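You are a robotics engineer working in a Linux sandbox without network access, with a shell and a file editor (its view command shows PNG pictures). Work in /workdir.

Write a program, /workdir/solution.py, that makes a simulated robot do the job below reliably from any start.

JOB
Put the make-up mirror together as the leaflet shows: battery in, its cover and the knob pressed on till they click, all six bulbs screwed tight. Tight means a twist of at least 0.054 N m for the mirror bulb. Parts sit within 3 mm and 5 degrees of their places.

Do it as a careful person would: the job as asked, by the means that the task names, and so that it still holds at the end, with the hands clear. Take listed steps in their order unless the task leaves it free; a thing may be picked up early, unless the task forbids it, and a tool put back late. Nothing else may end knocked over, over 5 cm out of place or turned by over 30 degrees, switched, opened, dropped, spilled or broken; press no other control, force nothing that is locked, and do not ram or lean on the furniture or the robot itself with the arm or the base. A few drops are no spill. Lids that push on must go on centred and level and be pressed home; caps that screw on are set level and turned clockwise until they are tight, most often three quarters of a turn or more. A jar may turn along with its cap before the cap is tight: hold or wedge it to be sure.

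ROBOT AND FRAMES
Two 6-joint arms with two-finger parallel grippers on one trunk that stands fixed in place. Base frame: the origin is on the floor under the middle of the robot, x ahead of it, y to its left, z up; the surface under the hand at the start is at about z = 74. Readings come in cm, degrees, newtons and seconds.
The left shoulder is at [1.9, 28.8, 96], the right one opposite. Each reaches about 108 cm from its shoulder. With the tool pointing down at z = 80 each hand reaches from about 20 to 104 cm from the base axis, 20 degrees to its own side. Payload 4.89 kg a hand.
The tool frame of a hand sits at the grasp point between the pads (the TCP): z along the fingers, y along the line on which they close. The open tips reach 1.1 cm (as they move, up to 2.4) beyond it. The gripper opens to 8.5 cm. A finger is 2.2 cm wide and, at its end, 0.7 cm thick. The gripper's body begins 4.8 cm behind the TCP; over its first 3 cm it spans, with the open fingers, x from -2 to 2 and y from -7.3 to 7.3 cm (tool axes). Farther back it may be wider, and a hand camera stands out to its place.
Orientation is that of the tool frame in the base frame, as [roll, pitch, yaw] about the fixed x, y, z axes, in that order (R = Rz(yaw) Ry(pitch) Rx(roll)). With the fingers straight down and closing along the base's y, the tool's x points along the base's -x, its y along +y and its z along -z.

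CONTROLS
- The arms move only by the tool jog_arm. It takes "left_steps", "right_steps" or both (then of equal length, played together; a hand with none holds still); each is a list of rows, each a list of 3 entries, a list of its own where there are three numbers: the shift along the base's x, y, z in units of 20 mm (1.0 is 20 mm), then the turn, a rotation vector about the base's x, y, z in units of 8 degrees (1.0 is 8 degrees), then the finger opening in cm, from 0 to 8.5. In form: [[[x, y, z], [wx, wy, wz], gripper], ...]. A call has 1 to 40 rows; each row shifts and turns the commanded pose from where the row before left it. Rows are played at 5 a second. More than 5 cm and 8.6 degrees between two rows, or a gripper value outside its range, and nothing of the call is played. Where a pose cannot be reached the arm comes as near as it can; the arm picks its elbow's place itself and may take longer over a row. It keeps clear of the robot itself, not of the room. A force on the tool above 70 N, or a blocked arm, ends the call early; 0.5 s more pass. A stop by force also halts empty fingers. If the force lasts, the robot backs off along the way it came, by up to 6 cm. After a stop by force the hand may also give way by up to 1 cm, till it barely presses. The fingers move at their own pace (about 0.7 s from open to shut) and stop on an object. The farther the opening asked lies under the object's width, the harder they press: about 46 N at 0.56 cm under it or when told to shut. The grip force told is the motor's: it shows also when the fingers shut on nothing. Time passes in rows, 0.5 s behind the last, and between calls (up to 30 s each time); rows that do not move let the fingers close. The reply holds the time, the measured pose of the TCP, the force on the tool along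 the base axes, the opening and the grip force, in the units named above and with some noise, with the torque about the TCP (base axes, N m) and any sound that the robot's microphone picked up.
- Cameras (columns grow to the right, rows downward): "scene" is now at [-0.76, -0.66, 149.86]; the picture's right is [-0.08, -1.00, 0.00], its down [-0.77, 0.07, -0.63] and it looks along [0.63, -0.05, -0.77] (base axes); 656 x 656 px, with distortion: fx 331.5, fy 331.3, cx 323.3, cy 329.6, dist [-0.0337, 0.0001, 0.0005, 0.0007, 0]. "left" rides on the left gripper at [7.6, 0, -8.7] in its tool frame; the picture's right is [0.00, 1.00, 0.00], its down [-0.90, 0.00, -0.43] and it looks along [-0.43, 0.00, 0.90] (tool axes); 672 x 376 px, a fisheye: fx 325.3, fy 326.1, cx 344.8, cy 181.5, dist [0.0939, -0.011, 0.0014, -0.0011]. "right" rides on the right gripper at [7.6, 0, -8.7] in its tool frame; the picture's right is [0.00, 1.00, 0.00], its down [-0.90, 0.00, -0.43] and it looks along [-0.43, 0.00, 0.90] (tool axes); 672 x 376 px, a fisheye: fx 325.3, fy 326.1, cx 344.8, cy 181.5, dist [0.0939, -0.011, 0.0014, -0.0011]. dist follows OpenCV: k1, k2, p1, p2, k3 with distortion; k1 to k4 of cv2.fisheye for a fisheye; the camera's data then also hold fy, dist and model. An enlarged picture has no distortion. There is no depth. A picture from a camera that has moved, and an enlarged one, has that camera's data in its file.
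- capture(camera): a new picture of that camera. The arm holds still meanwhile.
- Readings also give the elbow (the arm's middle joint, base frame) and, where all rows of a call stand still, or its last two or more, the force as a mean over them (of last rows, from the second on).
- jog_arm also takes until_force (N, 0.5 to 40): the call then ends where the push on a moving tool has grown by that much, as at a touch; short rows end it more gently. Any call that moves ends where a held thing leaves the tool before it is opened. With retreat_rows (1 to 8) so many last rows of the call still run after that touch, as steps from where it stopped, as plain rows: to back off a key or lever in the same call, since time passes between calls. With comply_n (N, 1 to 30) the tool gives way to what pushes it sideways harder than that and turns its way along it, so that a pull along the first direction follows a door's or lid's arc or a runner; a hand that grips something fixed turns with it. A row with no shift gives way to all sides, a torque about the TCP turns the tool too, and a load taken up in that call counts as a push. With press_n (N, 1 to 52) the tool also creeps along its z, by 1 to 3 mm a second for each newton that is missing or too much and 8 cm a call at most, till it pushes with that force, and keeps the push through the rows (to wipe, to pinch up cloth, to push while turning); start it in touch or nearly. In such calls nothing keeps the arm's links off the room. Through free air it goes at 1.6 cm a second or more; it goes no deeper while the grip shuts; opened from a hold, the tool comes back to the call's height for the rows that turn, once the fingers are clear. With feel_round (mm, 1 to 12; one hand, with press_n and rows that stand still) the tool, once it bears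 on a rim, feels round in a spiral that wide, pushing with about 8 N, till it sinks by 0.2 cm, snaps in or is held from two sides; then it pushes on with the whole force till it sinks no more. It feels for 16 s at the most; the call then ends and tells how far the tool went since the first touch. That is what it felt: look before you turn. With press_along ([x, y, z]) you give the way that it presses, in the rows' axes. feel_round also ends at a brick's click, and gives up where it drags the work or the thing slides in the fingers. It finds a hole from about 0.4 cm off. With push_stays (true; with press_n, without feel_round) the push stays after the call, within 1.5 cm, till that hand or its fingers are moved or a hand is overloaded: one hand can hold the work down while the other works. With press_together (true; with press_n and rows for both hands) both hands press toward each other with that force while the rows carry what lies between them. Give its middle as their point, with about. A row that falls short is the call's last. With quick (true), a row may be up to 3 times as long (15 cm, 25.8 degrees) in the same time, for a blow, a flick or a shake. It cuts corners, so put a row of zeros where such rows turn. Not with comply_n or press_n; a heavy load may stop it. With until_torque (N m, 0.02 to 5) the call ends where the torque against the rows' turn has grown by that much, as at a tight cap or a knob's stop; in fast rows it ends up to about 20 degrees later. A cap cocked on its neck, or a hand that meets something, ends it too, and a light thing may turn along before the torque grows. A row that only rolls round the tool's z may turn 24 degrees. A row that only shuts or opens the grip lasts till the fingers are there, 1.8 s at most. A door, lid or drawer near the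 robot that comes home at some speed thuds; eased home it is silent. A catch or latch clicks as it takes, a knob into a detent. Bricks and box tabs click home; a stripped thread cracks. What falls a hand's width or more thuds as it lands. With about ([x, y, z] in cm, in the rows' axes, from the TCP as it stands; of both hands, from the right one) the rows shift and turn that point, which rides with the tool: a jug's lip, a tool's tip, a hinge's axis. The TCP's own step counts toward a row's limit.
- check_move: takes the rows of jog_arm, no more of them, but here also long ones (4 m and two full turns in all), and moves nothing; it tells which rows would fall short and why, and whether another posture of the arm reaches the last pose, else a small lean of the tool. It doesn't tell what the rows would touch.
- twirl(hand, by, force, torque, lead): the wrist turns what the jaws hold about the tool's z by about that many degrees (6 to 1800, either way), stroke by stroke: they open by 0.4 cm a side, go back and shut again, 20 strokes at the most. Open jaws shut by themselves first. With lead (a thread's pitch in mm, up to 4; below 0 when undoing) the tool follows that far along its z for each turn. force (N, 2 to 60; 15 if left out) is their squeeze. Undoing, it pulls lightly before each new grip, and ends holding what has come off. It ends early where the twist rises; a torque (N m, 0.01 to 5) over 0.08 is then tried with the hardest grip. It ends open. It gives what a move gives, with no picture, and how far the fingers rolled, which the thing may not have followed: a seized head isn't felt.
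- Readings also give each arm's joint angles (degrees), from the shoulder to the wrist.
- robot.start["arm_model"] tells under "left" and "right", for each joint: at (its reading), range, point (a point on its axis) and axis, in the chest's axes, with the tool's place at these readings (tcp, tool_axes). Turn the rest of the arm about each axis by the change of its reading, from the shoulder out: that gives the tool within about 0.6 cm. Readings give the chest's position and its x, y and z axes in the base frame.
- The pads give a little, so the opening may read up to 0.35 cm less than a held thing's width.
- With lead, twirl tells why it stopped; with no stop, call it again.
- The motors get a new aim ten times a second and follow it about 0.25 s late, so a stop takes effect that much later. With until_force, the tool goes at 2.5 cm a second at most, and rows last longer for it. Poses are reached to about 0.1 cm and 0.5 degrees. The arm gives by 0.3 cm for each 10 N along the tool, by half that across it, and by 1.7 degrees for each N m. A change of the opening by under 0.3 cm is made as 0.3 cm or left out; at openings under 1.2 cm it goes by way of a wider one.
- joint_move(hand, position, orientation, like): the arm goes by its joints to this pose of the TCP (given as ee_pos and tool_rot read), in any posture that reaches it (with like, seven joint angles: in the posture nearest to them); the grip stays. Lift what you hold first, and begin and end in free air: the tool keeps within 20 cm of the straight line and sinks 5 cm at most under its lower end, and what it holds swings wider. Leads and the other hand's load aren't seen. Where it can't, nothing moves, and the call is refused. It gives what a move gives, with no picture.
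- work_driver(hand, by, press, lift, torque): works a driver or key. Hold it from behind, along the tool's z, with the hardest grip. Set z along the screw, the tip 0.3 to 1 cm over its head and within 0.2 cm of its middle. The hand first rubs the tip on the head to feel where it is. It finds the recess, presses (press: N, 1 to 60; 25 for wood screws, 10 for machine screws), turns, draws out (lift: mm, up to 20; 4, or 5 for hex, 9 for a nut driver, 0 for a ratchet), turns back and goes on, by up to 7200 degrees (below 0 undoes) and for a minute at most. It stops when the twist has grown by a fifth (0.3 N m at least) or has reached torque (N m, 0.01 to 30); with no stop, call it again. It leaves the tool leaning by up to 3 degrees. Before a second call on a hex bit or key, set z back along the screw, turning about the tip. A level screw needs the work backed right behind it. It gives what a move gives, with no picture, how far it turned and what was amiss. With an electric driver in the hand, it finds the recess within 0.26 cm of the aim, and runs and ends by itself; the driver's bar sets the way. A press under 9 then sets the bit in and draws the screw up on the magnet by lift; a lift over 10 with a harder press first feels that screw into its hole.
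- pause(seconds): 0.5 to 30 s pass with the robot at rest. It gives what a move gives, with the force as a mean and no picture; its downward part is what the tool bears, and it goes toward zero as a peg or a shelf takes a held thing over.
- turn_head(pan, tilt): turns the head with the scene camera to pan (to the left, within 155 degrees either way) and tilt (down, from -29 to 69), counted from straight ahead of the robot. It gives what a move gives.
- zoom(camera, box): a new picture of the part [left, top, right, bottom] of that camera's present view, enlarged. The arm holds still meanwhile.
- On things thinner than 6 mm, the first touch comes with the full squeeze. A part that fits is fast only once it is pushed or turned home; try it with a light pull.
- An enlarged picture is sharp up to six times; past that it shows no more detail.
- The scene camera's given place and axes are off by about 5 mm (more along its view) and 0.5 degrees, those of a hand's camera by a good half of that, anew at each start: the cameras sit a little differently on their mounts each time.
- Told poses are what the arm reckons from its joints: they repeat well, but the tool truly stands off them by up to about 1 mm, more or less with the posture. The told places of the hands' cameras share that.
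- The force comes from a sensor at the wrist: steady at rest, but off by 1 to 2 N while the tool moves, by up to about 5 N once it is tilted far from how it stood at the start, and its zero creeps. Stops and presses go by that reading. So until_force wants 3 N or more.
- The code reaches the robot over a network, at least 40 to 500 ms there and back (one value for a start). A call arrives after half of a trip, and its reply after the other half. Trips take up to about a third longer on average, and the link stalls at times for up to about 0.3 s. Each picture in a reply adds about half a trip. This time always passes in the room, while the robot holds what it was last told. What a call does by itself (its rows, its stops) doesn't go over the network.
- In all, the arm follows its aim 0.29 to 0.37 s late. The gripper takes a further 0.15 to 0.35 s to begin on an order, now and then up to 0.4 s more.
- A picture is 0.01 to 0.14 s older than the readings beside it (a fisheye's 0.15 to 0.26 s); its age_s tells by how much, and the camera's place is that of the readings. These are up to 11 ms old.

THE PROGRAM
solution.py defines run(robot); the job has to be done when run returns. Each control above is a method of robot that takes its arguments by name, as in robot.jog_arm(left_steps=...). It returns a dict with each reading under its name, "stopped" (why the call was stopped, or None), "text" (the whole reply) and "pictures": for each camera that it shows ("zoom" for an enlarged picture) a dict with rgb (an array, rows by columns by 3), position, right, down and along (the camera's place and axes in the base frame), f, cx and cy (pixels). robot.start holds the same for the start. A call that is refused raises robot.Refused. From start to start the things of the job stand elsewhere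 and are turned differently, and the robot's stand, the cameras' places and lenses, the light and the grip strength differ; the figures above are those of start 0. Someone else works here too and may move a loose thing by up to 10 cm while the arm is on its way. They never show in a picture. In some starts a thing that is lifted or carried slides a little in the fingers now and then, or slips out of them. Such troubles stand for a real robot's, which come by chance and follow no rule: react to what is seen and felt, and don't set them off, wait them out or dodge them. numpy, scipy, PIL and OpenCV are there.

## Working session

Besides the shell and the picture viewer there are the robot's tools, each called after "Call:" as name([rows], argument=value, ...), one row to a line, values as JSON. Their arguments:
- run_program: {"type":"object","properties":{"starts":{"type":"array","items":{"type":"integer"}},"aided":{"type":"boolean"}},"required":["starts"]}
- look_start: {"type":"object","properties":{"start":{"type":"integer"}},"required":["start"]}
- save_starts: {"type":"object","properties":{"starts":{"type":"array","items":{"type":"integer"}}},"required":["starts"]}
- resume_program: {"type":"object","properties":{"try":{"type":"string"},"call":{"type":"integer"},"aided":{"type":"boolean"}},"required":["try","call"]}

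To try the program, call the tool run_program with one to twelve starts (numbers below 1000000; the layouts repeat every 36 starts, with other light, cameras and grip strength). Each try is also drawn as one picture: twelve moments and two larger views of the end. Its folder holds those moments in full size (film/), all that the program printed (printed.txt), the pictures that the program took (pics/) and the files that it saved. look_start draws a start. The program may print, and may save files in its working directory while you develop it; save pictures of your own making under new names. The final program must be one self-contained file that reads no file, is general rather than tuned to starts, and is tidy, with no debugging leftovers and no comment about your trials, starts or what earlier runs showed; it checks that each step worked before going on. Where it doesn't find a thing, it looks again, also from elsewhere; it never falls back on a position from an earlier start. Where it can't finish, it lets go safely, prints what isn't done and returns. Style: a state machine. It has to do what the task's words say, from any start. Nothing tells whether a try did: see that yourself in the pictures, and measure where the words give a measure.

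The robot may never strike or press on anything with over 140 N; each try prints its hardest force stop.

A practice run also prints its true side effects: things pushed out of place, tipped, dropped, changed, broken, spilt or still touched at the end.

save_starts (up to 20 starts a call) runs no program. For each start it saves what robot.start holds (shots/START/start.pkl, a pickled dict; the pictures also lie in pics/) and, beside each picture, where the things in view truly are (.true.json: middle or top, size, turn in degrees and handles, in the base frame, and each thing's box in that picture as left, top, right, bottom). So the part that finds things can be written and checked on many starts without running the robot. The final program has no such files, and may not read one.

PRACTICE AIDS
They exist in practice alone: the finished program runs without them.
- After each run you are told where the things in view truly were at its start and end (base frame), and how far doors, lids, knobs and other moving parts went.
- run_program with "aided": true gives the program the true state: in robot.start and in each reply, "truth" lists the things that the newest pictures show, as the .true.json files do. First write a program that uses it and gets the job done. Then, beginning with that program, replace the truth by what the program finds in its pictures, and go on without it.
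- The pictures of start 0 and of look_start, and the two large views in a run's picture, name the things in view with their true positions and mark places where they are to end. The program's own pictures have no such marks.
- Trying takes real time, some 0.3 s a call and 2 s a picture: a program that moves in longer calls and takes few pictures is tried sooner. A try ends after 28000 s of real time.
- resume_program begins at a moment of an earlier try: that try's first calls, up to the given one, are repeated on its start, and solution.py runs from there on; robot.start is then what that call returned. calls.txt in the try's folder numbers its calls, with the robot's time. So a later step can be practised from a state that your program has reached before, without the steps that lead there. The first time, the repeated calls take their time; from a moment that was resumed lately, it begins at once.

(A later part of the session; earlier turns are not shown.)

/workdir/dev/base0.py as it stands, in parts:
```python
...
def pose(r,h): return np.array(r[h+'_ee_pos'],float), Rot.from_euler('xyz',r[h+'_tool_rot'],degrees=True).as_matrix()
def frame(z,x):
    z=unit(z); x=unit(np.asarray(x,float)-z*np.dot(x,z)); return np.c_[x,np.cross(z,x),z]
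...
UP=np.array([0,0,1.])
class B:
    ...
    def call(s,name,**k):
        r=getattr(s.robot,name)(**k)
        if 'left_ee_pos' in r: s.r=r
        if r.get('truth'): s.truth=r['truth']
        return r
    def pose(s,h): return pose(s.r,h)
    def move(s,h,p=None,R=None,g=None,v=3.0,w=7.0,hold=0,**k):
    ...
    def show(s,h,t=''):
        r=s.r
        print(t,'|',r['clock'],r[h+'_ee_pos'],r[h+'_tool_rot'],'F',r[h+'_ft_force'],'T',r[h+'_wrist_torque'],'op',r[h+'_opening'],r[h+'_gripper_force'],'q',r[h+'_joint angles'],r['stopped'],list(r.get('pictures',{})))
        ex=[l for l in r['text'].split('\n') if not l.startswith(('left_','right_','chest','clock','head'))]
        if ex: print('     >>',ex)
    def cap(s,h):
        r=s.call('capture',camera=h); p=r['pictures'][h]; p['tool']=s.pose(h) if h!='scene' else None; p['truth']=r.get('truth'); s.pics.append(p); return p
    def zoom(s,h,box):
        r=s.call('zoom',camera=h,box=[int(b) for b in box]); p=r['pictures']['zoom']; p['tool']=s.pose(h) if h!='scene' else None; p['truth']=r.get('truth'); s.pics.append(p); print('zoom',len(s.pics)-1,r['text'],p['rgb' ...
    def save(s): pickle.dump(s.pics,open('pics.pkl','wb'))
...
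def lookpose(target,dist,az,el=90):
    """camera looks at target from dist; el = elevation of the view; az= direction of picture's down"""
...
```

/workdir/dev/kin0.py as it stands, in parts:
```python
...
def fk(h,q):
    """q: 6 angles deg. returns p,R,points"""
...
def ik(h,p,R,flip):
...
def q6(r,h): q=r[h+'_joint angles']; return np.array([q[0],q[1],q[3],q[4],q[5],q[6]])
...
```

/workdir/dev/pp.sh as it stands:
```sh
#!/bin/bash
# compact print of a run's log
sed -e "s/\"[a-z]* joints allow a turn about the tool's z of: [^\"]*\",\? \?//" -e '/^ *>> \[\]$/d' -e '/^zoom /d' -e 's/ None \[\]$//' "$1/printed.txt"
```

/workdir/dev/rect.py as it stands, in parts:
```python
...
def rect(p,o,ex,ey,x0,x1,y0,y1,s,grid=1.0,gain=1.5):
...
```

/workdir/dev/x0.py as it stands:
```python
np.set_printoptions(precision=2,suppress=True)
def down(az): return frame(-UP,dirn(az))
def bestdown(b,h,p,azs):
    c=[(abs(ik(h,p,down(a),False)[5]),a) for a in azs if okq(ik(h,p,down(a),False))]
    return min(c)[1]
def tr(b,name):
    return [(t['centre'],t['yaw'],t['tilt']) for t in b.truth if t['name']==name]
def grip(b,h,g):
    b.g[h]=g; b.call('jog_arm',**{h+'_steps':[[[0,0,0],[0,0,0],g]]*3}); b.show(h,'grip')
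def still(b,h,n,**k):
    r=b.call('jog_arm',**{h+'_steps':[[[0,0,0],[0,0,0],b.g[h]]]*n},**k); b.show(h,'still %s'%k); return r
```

```bash
cd /workdir; cat > t4.py <<'EOF'
import json,glob,numpy as np
for s in range(20):
    T={}
    for f in glob.glob(f'shots/{s}/pics/*.true.json'):
        for t in json.load(open(f))['things']: T[(t['name'],tuple(t['centre']))]=t
    ft=[t for t in T.values() if t['name']=='mirror foot'][0]; a=np.radians(ft['yaw'])
    loc=lambda t:(np.array([[np.cos(a),np.sin(a)],[-np.sin(a),np.cos(a)]])@(np.array(t['centre'][:2])-ft['centre'][:2])).round(1).tolist()
    L=[(loc(t),t['yaw']-ft['yaw']) for t in T.values() if 'leaf' in t['name']]
    P=np.array([loc(t) for t in T.values() if t['name'] in('mirror bulb','mirror battery','battery cover','dimmer knob')])
    print(s,ft['centre'][:2],ft['yaw'],L,P.min(0),P.max(0))
EOF
python3 t4.py
cat > dev/e4.py <<'EOF'
def jpath(b,h,qa,qb,g=None):
    n=int(np.abs(np.array(qb)-qa).max()/3)+2; rows=[]
    p0,R0=b.pose(h)
    for t in np.linspace(0,1,n)[1:]:
        p,R,_=fk(h,qa+(np.array(qb)-qa)*t)
        rows.append([((p-p0)/2).tolist(),(Rot.from_matrix(R@R0.T).as_rotvec(degrees=True)/8).tolist(),b.g[h]]); p0,R0=p,R
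    for i in range(0,len(rows),40): b.call('jog_arm',**{h+'_steps':rows[i:i+40]})
    b.show(h,'jpath %s'%np.round(qb,1))
def chk(b,h,p,R,tag=''):
    p0,R0=b.pose(h)
    r=b.robot.check_move(**{h+'_steps':[[((p-p0)/2).tolist(),(Rot.from_matrix(R@R0.T).as_rotvec(degrees=True)/8).tolist(),b.g[h]]]})
    print(tag,p,ik(h,p,R,True),r['text'][:300])
def run(robot):
    b=B(robot); h='left'
    b.move('right',[45,-35,105])
    # through the wrist singularity by rows
    qb=ik(h,np.array([48,58,104.]),frame([1,0,0],UP),True); print(qb)
    jpath(b,h,q6(b.r,h),qb)
    for y in (50.2,65.8):
        for z in (102.7,94.9,87.1):
            for x in (48,46,44):
                chk(b,h,np.array([x,y,z]),frame([1,0,0],UP))
    for y in (25.8,10.2):
        for z in (87.1,):
            for x in (43,41,39):
                chk(b,h,np.array([x,y,z]),frame([1,0,0],UP))
    b.cap('scene')
    jpath(b,h,q6(b.r,h),ik(h,np.array([48,20,100.]),down(180),False))
    # look at the left gripper from the right hand
    for az in (180,90):
      b.move(h,[48,20,100],down(az))
      p,R=lookpose([48,20,106],38,90,35); b.move('right',p,R)
      for g in (8.5,3.4):
        grip(b,h,g); q=b.zoom('right',[205,41,485,321]); q['other']=b.pose(h)
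    b.save()
EOF
cat dev/base0.py dev/kin0.py dev/x0.py dev/e4.py > solution.py
```

```text
0 [79.6, 2.5] -135.0 [([-4.5, 25.8], 2.0)] [ -2.8 -20.8] [41.7 15.6]
1 [90.2, 13.1] -135.0 [] [ -6.1 -17.7] [38.9 11.2]
2 [49.5, 13.0] -90.0 [([-0.5, 26.3], -1.0)] [  2.2 -17.6] [34.5 11.2]
3 [83.1, 20.1] -135.0 [] [ -8.9 -13.1] [36.3 25.2]
4 [83.1, 13.1] -135.0 [] [ -1.1 -20.8] [37.3 10.7]
5 [83.1, 6.0] -135.0 [([-0.6, 26.4], -1.0)] [ -6.8 -20.4] [41.9 15.3]
6 [44.5, 18.0] -90.0 [([4.6, 24.1], 2.0)] [-18.4 -18.1] [43.9 13.7]Traceback (most recent call last):
  File "/workdir/t4.py", line 6, in <module>
    ft=[t for t in T.values() if t['name']=='mirror foot'][0]; a=np.radians(ft['yaw'])
       ~~~~~~~~~~~~~~~~~~~~~~~~~~~~~~~~~~~~~~~~~~~~~~~~~~~^^^
IndexError: list index out of range
```

Call:
run_program(starts=[13], aided=true)

```text
start 13: the program ran to its end; ended at 45 s after 40 calls; force stops 0; side effects: none; picture: runs/008_start13/film.png
truly, at the start (base frame, cm): mirror battery middle [38.4, 42.4, 75.8], turned -18.0 degrees; mirror frame middle [45.0, 82.5, 78.7], turned -90.0 degrees; battery cover middle [33.0, 34.2, 76.0], turned -15.0 degrees; dimmer knob middle [29.7, 63.2, 75.6], turned -103.0 degrees; mirror bulb middle [36.8, 55.7, 76.5], turned -39.0 degrees; mirror bulb middle [38.1, 23.5, 76.5], turned 27.0 degrees; mirror bulb middle [63.4, 29.3, 75.7], turned 163.0 degrees; mirror bulb middle [62.5, 36.3, 75.7], turned -24.0 degrees; mirror bulb middle [59.3, 19.3, 75.5], turned -91.0 degrees; mirror bulb middle [48.2, 11.3, 75.5], turned 179.0 degrees; mirror foot middle [49.5, 58.0, 77.4], turned -90.0 degrees; mirror parts board middle [45.5, 59.0, 76.0], turned -90.0 degrees; mirror leaflet middle [74.9, 68.9, 87.3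], turned -90.0 degrees
truly, at the end (base frame, cm): mirror battery middle [38.4, 42.4, 75.8], turned -18.0 degrees; mirror frame middle [45.0, 82.5, 78.7], turned -90.0 degrees; battery cover middle [33.0, 34.2, 76.0], turned -15.0 degrees; dimmer knob middle [29.7, 63.2, 75.6], turned -103.0 degrees; mirror bulb middle [36.8, 55.7, 76.5], turned -39.0 degrees; mirror bulb middle [38.1, 23.5, 76.5], turned 27.0 degrees; mirror bulb middle [63.4, 29.3, 75.7], turned 163.0 degrees; mirror bulb middle [62.5, 36.3, 75.7], turned -24.0 degrees; mirror bulb middle [59.3, 19.3, 75.5], turned -91.0 degrees; mirror bulb middle [48.2, 11.3, 75.5], turned 179.0 degrees
T [-0.01, -0.01, -0.01] op 8.52 0.1 q [11.1, -1.2, 0.0, 112.6, 111.1, 89.8, 11.0] None []
     >> ["left joints allow a turn about the tool's z of: [180.0, -160.0]"]
move err [ 0.03 -0.03 -0.01] | 26.7 [48.03, 19.97, 99.99] [179.9, 0.1, 179.9] F [0.3, 0.2, 0.0] T [-0.03, 0.03, 0.02] op 8.52 0.1 q [11.3, -1.3, 0.0, 112.8, 111.6, 90.1, 11.2] None []
     >> ["left joints allow a turn about the tool's z of: [180.0, -160.0]"]
move err [ 0.    0.07 -0.01] | 30.4 [48.0, -0.16, 123.96] [-179.9, 29.4, -90.0] F [-2.0, -2.6, 0.8] T [0.32, -0.23, -0.14] op 8.52 0.0 q [20.5, 1.4, 0.0, 81.9, 94.5, 62.6, -66.7] None []
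     >> ["right joints allow a turn about the tool's z of: [240.0, -100.0]"]
grip | 31.9 [48.04, 19.97, 99.99] [179.9, 0.2, 179.8] F [-0.1, 0.4, -0.2] T [-0.05, -0.01, 0.01] op 8.52 0.0 q [11.3, -1.3, 0.0, 112.8, 111.6, 90.1, 11.2] None []
     >> ["left joints allow a turn about the tool's z of: [180.0, -160.0]"]
zoom 1 2.18 times; it has an f, cx and cy of its own (672, 672, 3) 709.5 335.2 337.1
grip | 34.6 [48.04, 19.97, 99.99] [179.9, 0.1, 180.0] F [-0.2, 0.3, -0.1] T [-0.04, -0.01, 0.01] op 3.4 0.0 q [11.3, -1.3, 0.0, 112.8, 111.6, 90.1, 11.3] None []
     >> ["left joints allow a turn about the tool's z of: [180.0, -160.0]"]
zoom 2 2.18 times; it has an f, cx and cy of its own (672, 672, 3) 709.5 335.2 337.1
move err [ 0.02 -0.04 -0.02] | 38.5 [48.02, 19.96, 99.98] [-180.0, 0.1, 90.1] F [0.1, -0.3, 0.3] T [0.06, 0.01, 0.0] op 3.4 0.0 q [11.2, -1.4, 0.0, 112.8, 111.5, 89.9, -78.7] None []
     >> ["left joints allow a turn about the tool's z of: [90.0, -250.0]"]
move err [ 0.04 -0.04 -0.03] | 39.6 [48.04, -0.27, 123.94] [180.0, 29.6, -90.1] F [-2.0, -2.5, 1.0] T [0.3, -0.22, -0.16] op 8.52 0.1 q [20.2, 1.3, 0.0, 82.0, 94.4, 62.4, -66.9] None []
     >> ["right joints allow a turn about the tool's z of: [240.0, -100.0]"]
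grip | 41.7 [48.02, 19.96, 99.98] [-180.0, 0.1, 90.1] F [-0.2, -0.2, 0.2] T [0.03, -0.03, 0.0] op 8.48 0.1 q [11.2, -1.4, 0.0, 112.8, 111.5, 89.9, -78.7] None []
     >> ["left joints allow a turn about the tool's z of: [90.0, -250.0]"]
zoom 3 2.18 times; it has an f, cx and cy of its own (672, 672, 3) 709.5 335.2 337.1
grip | 44.1 [48.02, 19.96, 99.98] [-180.0, 0.1, 90.1] F [-0.3, 0.0, 0.1] T [0.01, -0.03, 0.0] op 3.4 0.0 q [11.2, -1.4, 0.0, 112.8, 111.5, 89.9, -78.7] None []
     >> ["left joints allow a turn about the tool's z of: [90.0, -250.0]"]
zoom 4 2.18 times; it has an f, cx and cy of its own (672, 672, 3) 709.5 335.2 337.1
```

```bash
cd /workdir; dev/pp.sh runs/008_start13 | cut -c1-330
```

```text
move err [-0.09 -0.1  -0.11] | 3.8 [44.91, -35.1, 104.89] [179.9, 0.1, -179.9] F [-1.0, 0.7, 0.1] T [-0.09, -0.15, 0.0] op 8.52 0.0 q [-9.8, -15.4, 0.0, 116.9, 101.6, 89.8, -9.9]
[-76.   -16.54 142.    35.46 -14.    -0.  ]
jpath [-76.  -16.5 142.   35.5 -14.   -0. ] | 11.7 [48.0, 58.04, 104.01] [-49.6, -90.0, -130.6] F [-1.5, -1.3, -1.3] T [0.1, -0.19, 0.15] op 8.52 0.1 q [-76.1, -16.4, 0.0, 141.9, 35.6, -13.7, 0.1]
 [ 48.   50.2 102.7] [-67.87 -25.66 149.11  33.45 -22.13  -0.  ] every row is in reach
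 [ 46.   50.2 102.7] [-76.26 -31.65 151.44  29.8  -13.74  -0.  ] every row is in reach
 [ 44.   50.2 102.7] [-87.31 -39.15 153.65  24.51  -2.69  -0.  ] left hand would fall short: row 1 (row 1: the arm would meet the robot's body; short by 1.1 cm and 0.0 degrees; no clear posture reaches the last pose from here; it does with the tool turned by [0.0, -11.0, -11.0] degrees about the base axes)
 [48.  50.2 94.9] [-67.87  -9.16 156.65  57.49 -22.13  -0.  ] every row is in reach
 [46.  50.2 94.9] [-76.26 -14.34 159.77  55.42 -13.74  -0.  ] left hand would fall short: row 1 (row 1: the arm would meet the robot's body; short by 1.8 cm and 0.0 degrees; no clear posture reaches the last pose from here; it does with the tool turned by [0.0, -11.0, -11.0] degrees about the base axes)
 [44.  50.2 94.9] [-87.31 -21.59 162.95  51.36  -2.69  -0.  ] left hand would fall short: row 1 (row 1: the arm would meet the robot's body; short by 3.8 cm and 0.0 degrees; no clear posture reaches the last pose from here; it does with the tool turned by [0.0, -11.0, -11.0] degrees about the base axes)
 [48.  50.2 87.1] [-67.87  18.55 160.31  88.86 -22.13  -0.  ] every row is in reach
 [46.  50.2 87.1] [-76.26  18.71 164.09  92.8  -13.74  -0.  ] left hand would fall short: row 1 (row 1: the arm would meet the robot's body; short by 4.5 cm and 0.0 degrees; no clear posture reaches the last pose from here; it does with the tool turned by [0.0, 0.0, -15.0] degrees about the base axes)
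 [44.  50.2 87.1] [-87.31  20.35 168.37  98.72  -2.69  -0.  ] left hand would fall short: row 1 (row 1: the arm would meet the robot's body; short by 6.7 cm and 0.0 degrees; no clear posture reaches the last pose from here; it does with the tool turned by [0.0, 0.0, -15.0] degrees about the base axes)
 [ 48.   65.8 102.7] [-80.01  -4.16 135.1   40.94  -9.99  -0.  ] every row is in reach
 [ 46.   65.8 102.7] [-84.4   -6.06 136.76  40.7   -5.6   -0.  ] every row is in reach
 [ 44.   65.8 102.7] [-89.04  -7.89 138.27  40.38  -0.96  -0.  ] every row is in reach
 [48.  65.8 94.9] [-80.01   7.72 140.2   57.92  -9.99  -0.  ] every row is in reach
 [46.  65.8 94.9] [-84.4    6.25 142.04  58.29  -5.6   -0.  ] every row is in reach
 [44.  65.8 94.9] [-89.04   4.84 143.73  58.57  -0.96  -0.  ] every row is in reach
 [48.  65.8 87.1] [-80.01  23.21 142.35  75.55  -9.99  -0.  ] every row is in reach
 [46.  65.8 87.1] [-84.4   22.51 144.28  76.79  -5.6   -0.  ] every row is in reach
 [44.  65.8 87.1] [-89.04  21.89 146.06  77.95  -0.96  -0.  ] every row is in reach
 [43.  25.8 87.1] [  11.22   18.74  158.26   87.   -101.22    0.  ] left hand would fall short: row 1 (row 1: the arm would meet the robot's body; short by 27.3 cm and 0.0 degrees; another posture of the arm reaches the last pose)
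 [41.  25.8 87.1] [  12.82   18.54  160.57   89.1  -102.82    0.  ] left hand would fall short: row 1 (row 1: the arm would meet the robot's body; short by 28.1 cm and 0.0 degrees; no clear posture reaches the last pose from here; it does with the tool turned by [0.0, 0.0, 15.0] degrees about the base axes)
 [39.  25.8 87.1] [  14.87   18.56  162.71   91.26 -104.87    0.  ] left hand would fall short: row 1 (row 1: the arm would meet the robot's body; short by 29.0 cm and 0.0 degrees; no clear posture reaches the last pose from here; it does with the tool turned by [0.0, 0.0, 15.0] degrees about the base axes)
 [43.  10.2 87.1] [  45.06   26.16  134.76   70.92 -135.06    0.  ] left hand would fall short: row 1 (row 1: the arm would meet the robot's body; short by 40.8 cm and 0.0 degrees; another posture of the arm reaches the last pose)
 [41.  10.2 87.1] [  47.73   25.69  135.91   71.61 -137.73    0.  ] left hand would fall short: row 1 (row 1: the arm would meet the robot's body; short by 41.6 cm and 0.0 degrees; another posture of the arm reaches the last pose)
 [39.  10.2 87.1] [  50.57   25.3   136.89   72.19 -140.57    0.  ] left hand would fall short: row 1 (row 1: the arm would meet the robot's body; short by 42.3 cm and 0.0 degrees; another posture of the arm reaches the last pose)
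jpath [ 11.2  -1.4 112.8 111.4  90.   11.2] | 25.6 [48.05, 19.97, 100.0] [-179.8, -0.2, 179.8] F [-0.1, 0.1, -0.1] T [-0.01, -0.01, -0.01] op 8.52 0.1 q [11.1, -1.2, 0.0, 112.6, 111.1, 89.8, 11.0]
move err [ 0.03 -0.03 -0.01] | 26.7 [48.03, 19.97, 99.99] [179.9, 0.1, 179.9] F [0.3, 0.2, 0.0] T [-0.03, 0.03, 0.02] op 8.52 0.1 q [11.3, -1.3, 0.0, 112.8, 111.6, 90.1, 11.2]
move err [ 0.    0.07 -0.01] | 30.4 [48.0, -0.16, 123.96] [-179.9, 29.4, -90.0] F [-2.0, -2.6, 0.8] T [0.32, -0.23, -0.14] op 8.52 0.0 q [20.5, 1.4, 0.0, 81.9, 94.5, 62.6, -66.7]
grip | 31.9 [48.04, 19.97, 99.99] [179.9, 0.2, 179.8] F [-0.1, 0.4, -0.2] T [-0.05, -0.01, 0.01] op 8.52 0.0 q [11.3, -1.3, 0.0, 112.8, 111.6, 90.1, 11.2]
grip | 34.6 [48.04, 19.97, 99.99] [179.9, 0.1, 180.0] F [-0.2, 0.3, -0.1] T [-0.04, -0.01, 0.01] op 3.4 0.0 q [11.3, -1.3, 0.0, 112.8, 111.6, 90.1, 11.3]
move err [ 0.02 -0.04 -0.02] | 38.5 [48.02, 19.96, 99.98] [-180.0, 0.1, 90.1] F [0.1, -0.3, 0.3] T [0.06, 0.01, 0.0] op 3.4 0.0 q [11.2, -1.4, 0.0, 112.8, 111.5, 89.9, -78.7]
move err [ 0.04 -0.04 -0.03] | 39.6 [48.04, -0.27, 123.94] [180.0, 29.6, -90.1] F [-2.0, -2.5, 1.0] T [0.3, -0.22, -0.16] op 8.52 0.1 q [20.2, 1.3, 0.0, 82.0, 94.4, 62.4, -66.9]
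grip | 41.7 [48.02, 19.96, 99.98] [-180.0, 0.1, 90.1] F [-0.2, -0.2, 0.2] T [0.03, -0.03, 0.0] op 8.48 0.1 q [11.2, -1.4, 0.0, 112.8, 111.5, 89.9, -78.7]
grip | 44.1 [48.02, 19.96, 99.98] [-180.0, 0.1, 90.1] F [-0.3, 0.0, 0.1] T [0.01, -0.03, 0.0] op 3.4 0.0 q [11.2, -1.4, 0.0, 112.8, 111.5, 89.9, -78.7]
```

```bash
cd /workdir; cat > t2.py <<'EOF'
import sys; sys.path.insert(0,'dev')
from rect import *
P=pickle.load(open('runs/008_start13/pics.pkl','rb'))
o=[]
for i,ax in ((1,0),(2,0),(3,1),(4,1)):
    p,R=P[i]['other']; o.append(rect(P[i],p,R[:,ax],-R[:,2],-11 if ax==0 else -9,12 if ax==0 else 9,-4,18,24,gain=2.2))
cv2.imwrite('v1.png',np.hstack(o))
EOF
python3 t2.py
cat > t3.py <<'EOF'
exec(open('dev/base0.py').read()); exec(open('dev/kin0.py').read())
np.set_printoptions(precision=2,suppress=True)
def caps(h,q):
    p,R,d=fk(h,q); S,E,W1,W2,W,n,u,fa,d5=[d[k] for k in 'S E W1 W2 W n u fa d5'.split()]; z=R[:,2]
    return dict(sh=(S-10*UP,S+2*UP,6),ua0=(S+3.8*n,S+15.8*n,6),ua=(S+13.8*n,S+13.8*n+40*u,5),el=(E+2.7*n,E+14.7*n,5.5),fa=(E+.7*n+fa,E+.7*n+39*fa,3.8),w1=(W1-1.3*n,W1+12.7*n,4),w2=(W2-d5,W2+11*d5,4),w3=(W-2*z,W+6*z,4),g=(W+6*z,W+14*z,4.2))
def dist(a,b):
    t=np.linspace(0,1,60)[:,None]; A=a[0]+t*(a[1]-a[0]);B=b[0]+t*(b[1]-b[0]); return np.linalg.norm(A[:,None]-B,axis=2).min()-a[2]-b[2]
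for p in ([45.1,50.8,102.8],[47.8,51.5,96.4],[48,50.2,94.9],[48,50.2,87.1],[46,50.2,87.1],[47.2,52.5,92],[46,50.2,102.7],[43,25.8,87.1],[41,25.8,87.1]):
    q=ik('left',np.array(p),frame([1,0,0],UP),True); C=caps('left',q)
    D=sorted((round(dist(C[a],C[b]),1),a,b) for a in('sh','ua0','ua') for b in('fa','w1','w2','w3','g') if (a,b)!=('ua','fa'))
    print(p,q,[(float(d),a,b) for d,a,b in D[:3]])
EOF
python3 t3.py
```

```text
[45.1, 50.8, 102.8] [-81.31 -33.7  151.96  28.26  -8.69  -0.  ] [(2.4, 'ua0', 'w2'), (2.6, 'ua0', 'w3'), (3.4, 'ua', 'w2')]
[47.8, 51.5, 96.4] [-70.43 -12.16 154.78  52.61 -19.57  -0.  ] [(4.2, 'ua0', 'w3'), (4.8, 'ua0', 'w2'), (5.4, 'ua', 'w3')]
[48, 50.2, 94.9] [-67.87  -9.16 156.65  57.49 -22.13  -0.  ] [(3.6, 'ua0', 'w3'), (4.3, 'ua0', 'w2'), (4.8, 'ua', 'w3')]
[48, 50.2, 87.1] [-67.87  18.55 160.31  88.86 -22.13  -0.  ] [(3.9, 'ua', 'w2'), (4.3, 'sh', 'w1'), (4.3, 'ua', 'w1')]
[46, 50.2, 87.1] [-76.26  18.71 164.09  92.8  -13.74  -0.  ] [(1.4, 'ua', 'w2'), (1.7, 'sh', 'w1'), (1.7, 'ua0', 'w2')]
[47.2, 52.5, 92] [-73.82   0.7  157.9   68.6  -16.18  -0.  ] [(4.8, 'ua0', 'w2'), (4.8, 'ua0', 'w3'), (5.4, 'sh', 'w1')]
[46, 50.2, 102.7] [-76.26 -31.65 151.44  29.8  -13.74  -0.  ] [(3.0, 'ua0', 'w2'), (3.1, 'ua0', 'w3'), (4.0, 'ua', 'w2')]
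[43, 25.8, 87.1] [  11.22   18.74  158.26   87.   -101.22    0.  ] [(5.2, 'ua', 'w2'), (5.6, 'ua', 'w1'), (5.7, 'sh', 'w1')]
[41, 25.8, 87.1] [  12.82   18.54  160.57   89.1  -102.82    0.  ] [(3.7, 'ua', 'w2'), (4.1, 'sh', 'w1'), (4.1, 'ua', 'w1')]
```

View /workdir/v1.png

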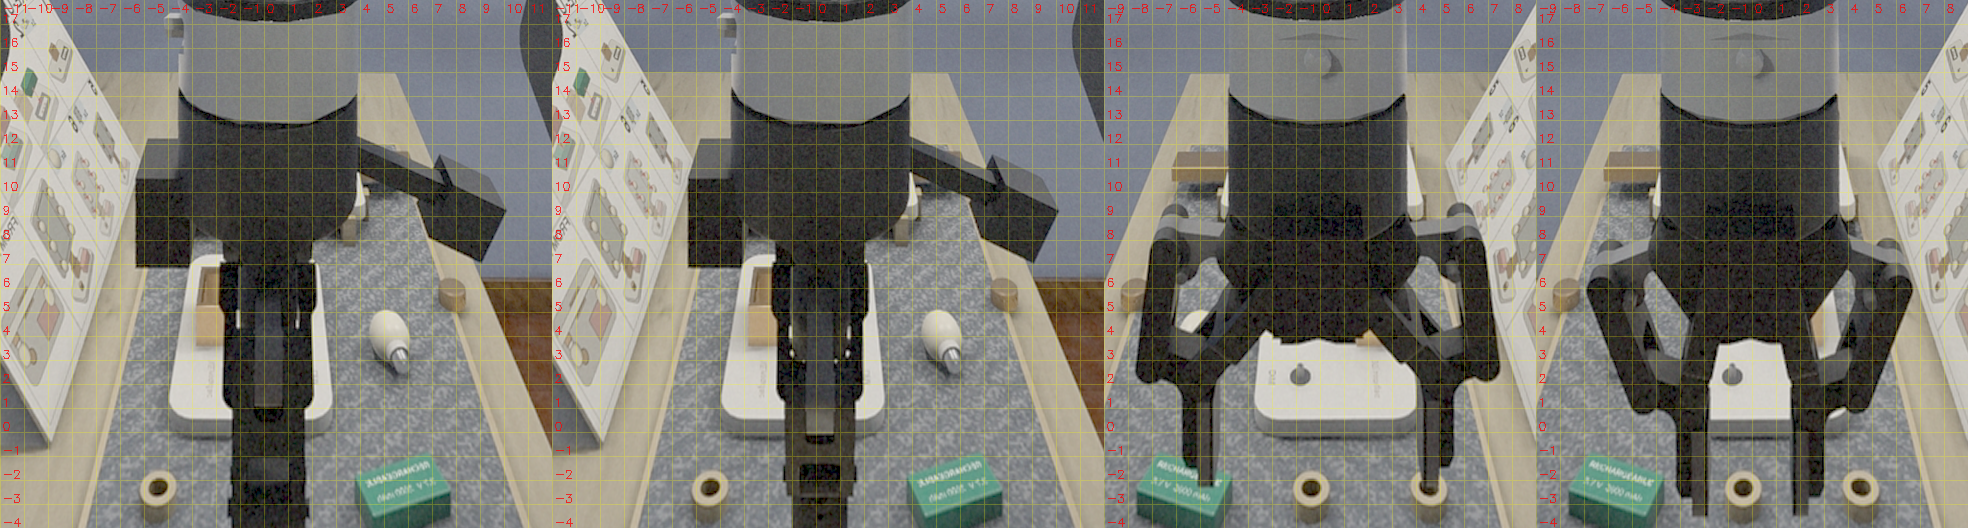

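```bash
cd /workdir; cat > t2.py <<'EOF'
import sys; sys.path.insert(0,'dev')
from rect import *
def projr(p,X):
    d=np.asarray(X,float)-p['position']; x=d@p['right']/(d@p['along']); y=d@p['down']/(d@p['along']); k=p['dist']; r2=x*x+y*y; s=1+k[0]*r2+k[1]*r2*r2
    return np.stack([p['f']*x*s+p['cx'],p['fy']*y*s+p['cy']],-1)
import rect as RR; RR.proj=projr
d=pickle.load(open('shots/2/start.pkl','rb')); p=d['pictures']['scene']
a=RR.rect(p,[0,0,79.7],np.array([1.,0,0]),np.array([0,1.,0]),-30,40,-70,70,5,grid=10)
b=RR.rect(p,[0,0,74],np.array([1.,0,0]),np.array([0,1.,0]),0,130,-60,80,5,grid=10)
cv2.imwrite('v1.png',np.hstack([a,b]))
EOF
python3 t2.py; sed -i 's/^    ft=\[t for t in T.values() if t\[.name.\]==.mirror foot.\]\[0\];/    ft=[t for t in T.values() if t["name"]=="mirror foot"]\n    if not ft: continue\n    ft=ft[0];/' t4.py; python3 t4.py | tail -12
```

```text
8 [79.6, 9.5] -135.0 [] [ -8.1 -15.3] [34.9 22.7]
9 [54.5, 18.0] -90.0 [([-5.4, 25.0], 0.0)] [ -9.  -17.8] [41.  20.4]
10 [83.1, 6.0] -135.0 [] [ -4.  -19.9] [38.8 20.6]
11 [54.5, 53.0] -90.0 [] [ -2.6 -19. ] [35.8 10.5]
12 [83.1, 6.0] -135.0 [] [  8.  -20.6] [45.6 14.6]
13 [49.5, 58.0] -90.0 [([-10.9, 25.4], 0.0)] [ -5.2 -19.8] [46.7 13.9]
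14 [49.5, 58.0] -90.0 [([-3.1, 25.9], -3.0)] [ -6.  -16.5] [37.7 22.5]
15 [90.2, 13.1] -135.0 [] [ -9.6 -17.2] [45.7 13.5]
16 [79.6, 2.5] -135.0 [([-0.9, 26.0], 0.0)] [-10.7 -16.9] [35.9 14.6]
17 [44.5, 18.0] -90.0 [([-10.1, 24.7], 3.0)] [  0.4 -16.4] [46.3 14.4]
18 [83.1, 13.1] -135.0 [] [ -4.4 -17.4] [34.3 13.4]
19 [83.1, -1.1] -135.0 [([1.1, 25.7], 0.0)] [-10.7 -20.5] [39.9 10.3]
```

View /workdir/v1.png

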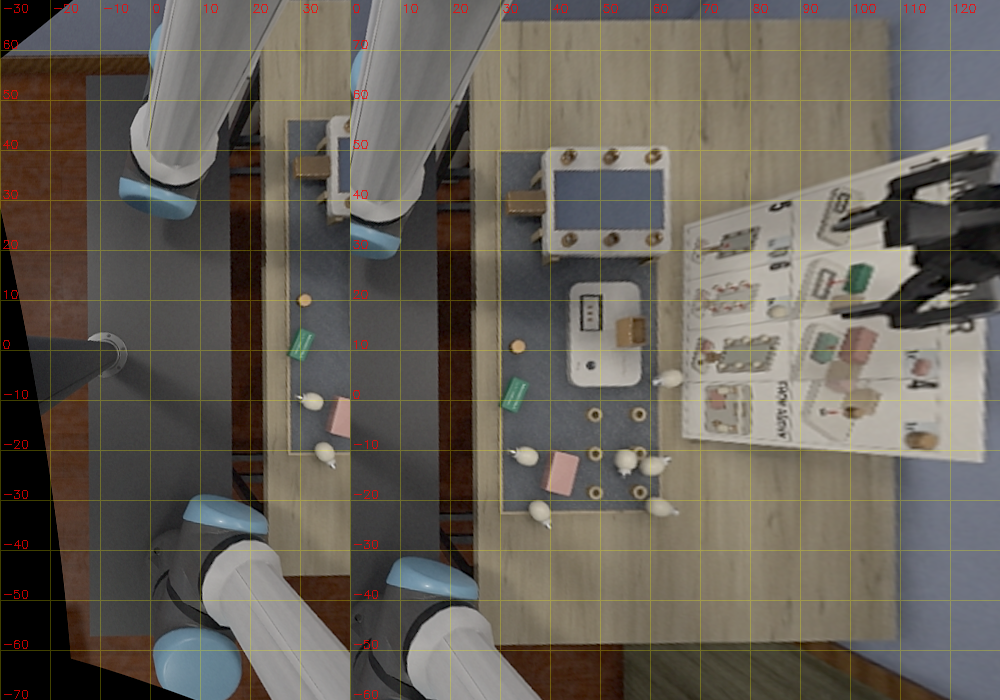

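```bash
cd /workdir && ls && ls dev runs && cat dev/base0.py dev/kin0.py dev/x0.py
```

```text
dev
pics
runs
sheet0.png
sheet12.png
sheet18.png
sheet6.png
shots
solution.py
start0
t1.py
t2.py
t3.py
t4.py
v1.png
v2.png
dev:
base0.py
e1.py
e2.py
e3.py
e4.py
kin0.py
pp.sh
rect.py
sheet.py
x0.py

runs:
002_start0
003_start0
004_start2
005_start2
006_start2
007_start12
008_start13
import numpy as np, json, pickle, time
from scipy.spatial.transform import Rotation as Rot
def unit(v): v=np.asarray(v,float); return v/np.linalg.norm(v)
def pose(r,h): return np.array(r[h+'_ee_pos'],float), Rot.from_euler('xyz',r[h+'_tool_rot'],degrees=True).as_matrix()
def frame(z,x):
    z=unit(z); x=unit(np.asarray(x,float)-z*np.dot(x,z)); return np.c_[x,np.cross(z,x),z]
def dirn(a): a=np.radians(a); return np.array([np.cos(a),np.sin(a),0.])
UP=np.array([0,0,1.])
class B:
    def __init__(s,robot):
        s.robot=robot; s.r=robot.start; s.g={h:min(8.5,s.r[h+'_opening']) for h in('left','right')}; s.pics=[]; s.truth=s.r.get('truth')
    def call(s,name,**k):
        r=getattr(s.robot,name)(**k)
        if 'left_ee_pos' in r: s.r=r
        if r.get('truth'): s.truth=r['truth']
        return r
    def pose(s,h): return pose(s.r,h)
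    def move(s,h,p=None,R=None,g=None,v=3.0,w=7.0,hold=0,**k):
        p0,R0=s.pose(h)
        if p is None:p=p0
        if R is None:R=R0
        if g is not None: s.g[h]=g
        d=np.asarray(p,float)-p0; rv=Rot.from_matrix(R@R0.T).as_rotvec(degrees=True)
        n=int(max(1,np.ceil(np.linalg.norm(d)/v),np.ceil(np.linalg.norm(rv)/w)))
        rows=[[(d/n/2).tolist(),(rv/n/8).tolist(),s.g[h]]]*n+[[[0,0,0],[0,0,0],s.g[h]]]*hold
        for i in range(0,len(rows),40):
            r=s.call('jog_arm',**{h+'_steps':rows[i:i+40]},**k)
            if r['stopped']: break
        s.show(h,'move err %s'%np.round(s.pose(h)[0]-p,2))
        return r
    def show(s,h,t=''):
        r=s.r
        print(t,'|',r['clock'],r[h+'_ee_pos'],r[h+'_tool_rot'],'F',r[h+'_ft_force'],'T',r[h+'_wrist_torque'],'op',r[h+'_opening'],r[h+'_gripper_force'],'q',r[h+'_joint angles'],r['stopped'],list(r.get('pictures',{})))
        ex=[l for l in r['text'].split('\n') if not l.startswith(('left_','right_','chest','clock','head'))]
        if ex: print('     >>',ex)
    def cap(s,h):
        r=s.call('capture',camera=h); p=r['pictures'][h]; p['tool']=s.pose(h) if h!='scene' else None; p['truth']=r.get('truth'); s.pics.append(p); return p
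    def zoom(s,h,box):
        r=s.call('zoom',camera=h,box=[int(b) for b in box]); p=r['pictures']['zoom']; p['tool']=s.pose(h) if h!='scene' else None; p['truth']=r.get('truth'); s.pics.append(p); print('zoom',len(s.pics)-1,r['text'],p['rgb'].shape,p['f'],p['cx'],p['cy']); return p
    def save(s): pickle.dump(s.pics,open('pics.pkl','wb'))
    def find(s,name): return [t for t in s.robot.start['truth'] if t['name']==name]
CAM=np.array([7.6,0,-8.7]); CAX=unit([-0.43,0,0.903])
def lookpose(target,dist,az,el=90):
    """camera looks at target from dist; el = elevation of the view; az= direction of picture's down"""
    a=dirn(az); al=np.cos(np.radians(el))*a-np.sin(np.radians(el))*UP
    dn=np.sin(np.radians(el))*a+np.cos(np.radians(el))*UP
    right=np.cross(dn,al)
    Rc=np.c_[right,dn,al]; Rtc=np.c_[[0,1,0],np.cross(CAX,[0,1,0]),CAX]
    R=Rc@Rtc.T; c=np.asarray(target)-dist*al
    return c-R@CAM,R
LIM=np.array([[-170,170],[-95,112],[2,164],[-66,273],[-170,170],[-175,175]],float)
def rz(a): c,s=np.cos(a),np.sin(a); return np.array([[c,-s,0],[s,c,0],[0,0,1]])
TOOL=24.2
def fk(h,q):
    """q: 6 angles deg. returns p,R,points"""
    m=1 if h=='right' else -1
    a,b,c,d,e,f=np.radians(q)
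    fw=np.array([np.cos(a),m*np.sin(a),0]); n=np.array([-np.sin(a),m*np.cos(a),0])
    D=lambda t: np.sin(t)*fw+np.cos(t)*UP
    S=np.array([6,-42.*m,96]); E=S+42.5*D(b); W1=E+39.2*D(b+c); ph=b+c-d+np.pi/2
    W2=W1+13.4*n; W=W2+10*D(ph); t=D(ph+np.pi/2)
    z=np.cos(e)*n+np.sin(e)*t
    x0=-D(ph); y0=np.cross(z,x0)
    x=np.cos(f)*x0+m*np.sin(f)*y0
    return W+TOOL*z, np.c_[x,np.cross(z,x),z], dict(S=S,E=E,W1=W1,W2=W2,W=W,n=n,u=D(b),fa=D(b+c),d5=D(ph))
def ik(h,p,R,flip):
    m=1 if h=='right' else -1
    z=R[:,2]; W=np.asarray(p)-TOOL*z-np.array([6,-42.*m,96])
    rho=np.hypot(W[0],W[1])
    if rho<13.5: return None
    a=np.arctan2(m*W[1],W[0])-np.arcsin(13.4/rho)
    fw=np.array([np.cos(a),m*np.sin(a),0]); n=np.array([-np.sin(a),m*np.cos(a),0])
    e=np.arccos(np.clip(z@n,-1,1))*(-1 if flip else 1)
    sg=-1 if flip else 1
    ph=np.arctan2(sg*(z@fw),sg*z[2])-np.pi/2
    u=W@fw-10*np.sin(ph); v=W[2]-10*np.cos(ph)
    cc=(u*u+v*v-42.5**2-39.2**2)/(2*42.5*39.2)
    if abs(cc)>1: return None
    c=np.arccos(cc); b=np.arctan2(u,v)-np.arctan2(39.2*np.sin(c),42.5+39.2*cc)
    d=(b+c+np.pi/2-ph+np.radians(76))%(2*np.pi)-np.radians(76)
    x0=-(np.sin(ph)*fw+np.cos(ph)*UP); f=np.arctan2(m*R[:,0]@np.cross(z,x0),R[:,0]@x0)
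    q=np.degrees([a,b,c,d,e,f]); q[0]=(q[0]+180)%360-180
    return q
def okq(q,mg=2): return q is not None and np.all(q>=LIM[:,0]+mg) and np.all(q<=LIM[:,1]-mg)
def q7(q): return [float(v) for v in (q[0],q[1],0,q[2],q[3],q[4],q[5])]
def q6(r,h): q=r[h+'_joint angles']; return np.array([q[0],q[1],q[3],q[4],q[5],q[6]])
def tip(w): return 1.1+np.sqrt(5.75**2-(w/2-.55)**2)-4.4
np.set_printoptions(precision=2,suppress=True)
def down(az): return frame(-UP,dirn(az))
def bestdown(b,h,p,azs):
    c=[(abs(ik(h,p,down(a),False)[5]),a) for a in azs if okq(ik(h,p,down(a),False))]
    return min(c)[1]
def tr(b,name):
    return [(t['centre'],t['yaw'],t['tilt']) for t in b.truth if t['name']==name]
def grip(b,h,g):
    b.g[h]=g; b.call('jog_arm',**{h+'_steps':[[[0,0,0],[0,0,0],g]]*3}); b.show(h,'grip')
def still(b,h,n,**k):
    r=b.call('jog_arm',**{h+'_steps':[[[0,0,0],[0,0,0],b.g[h]]]*n},**k); b.show(h,'still %s'%k); return r
```

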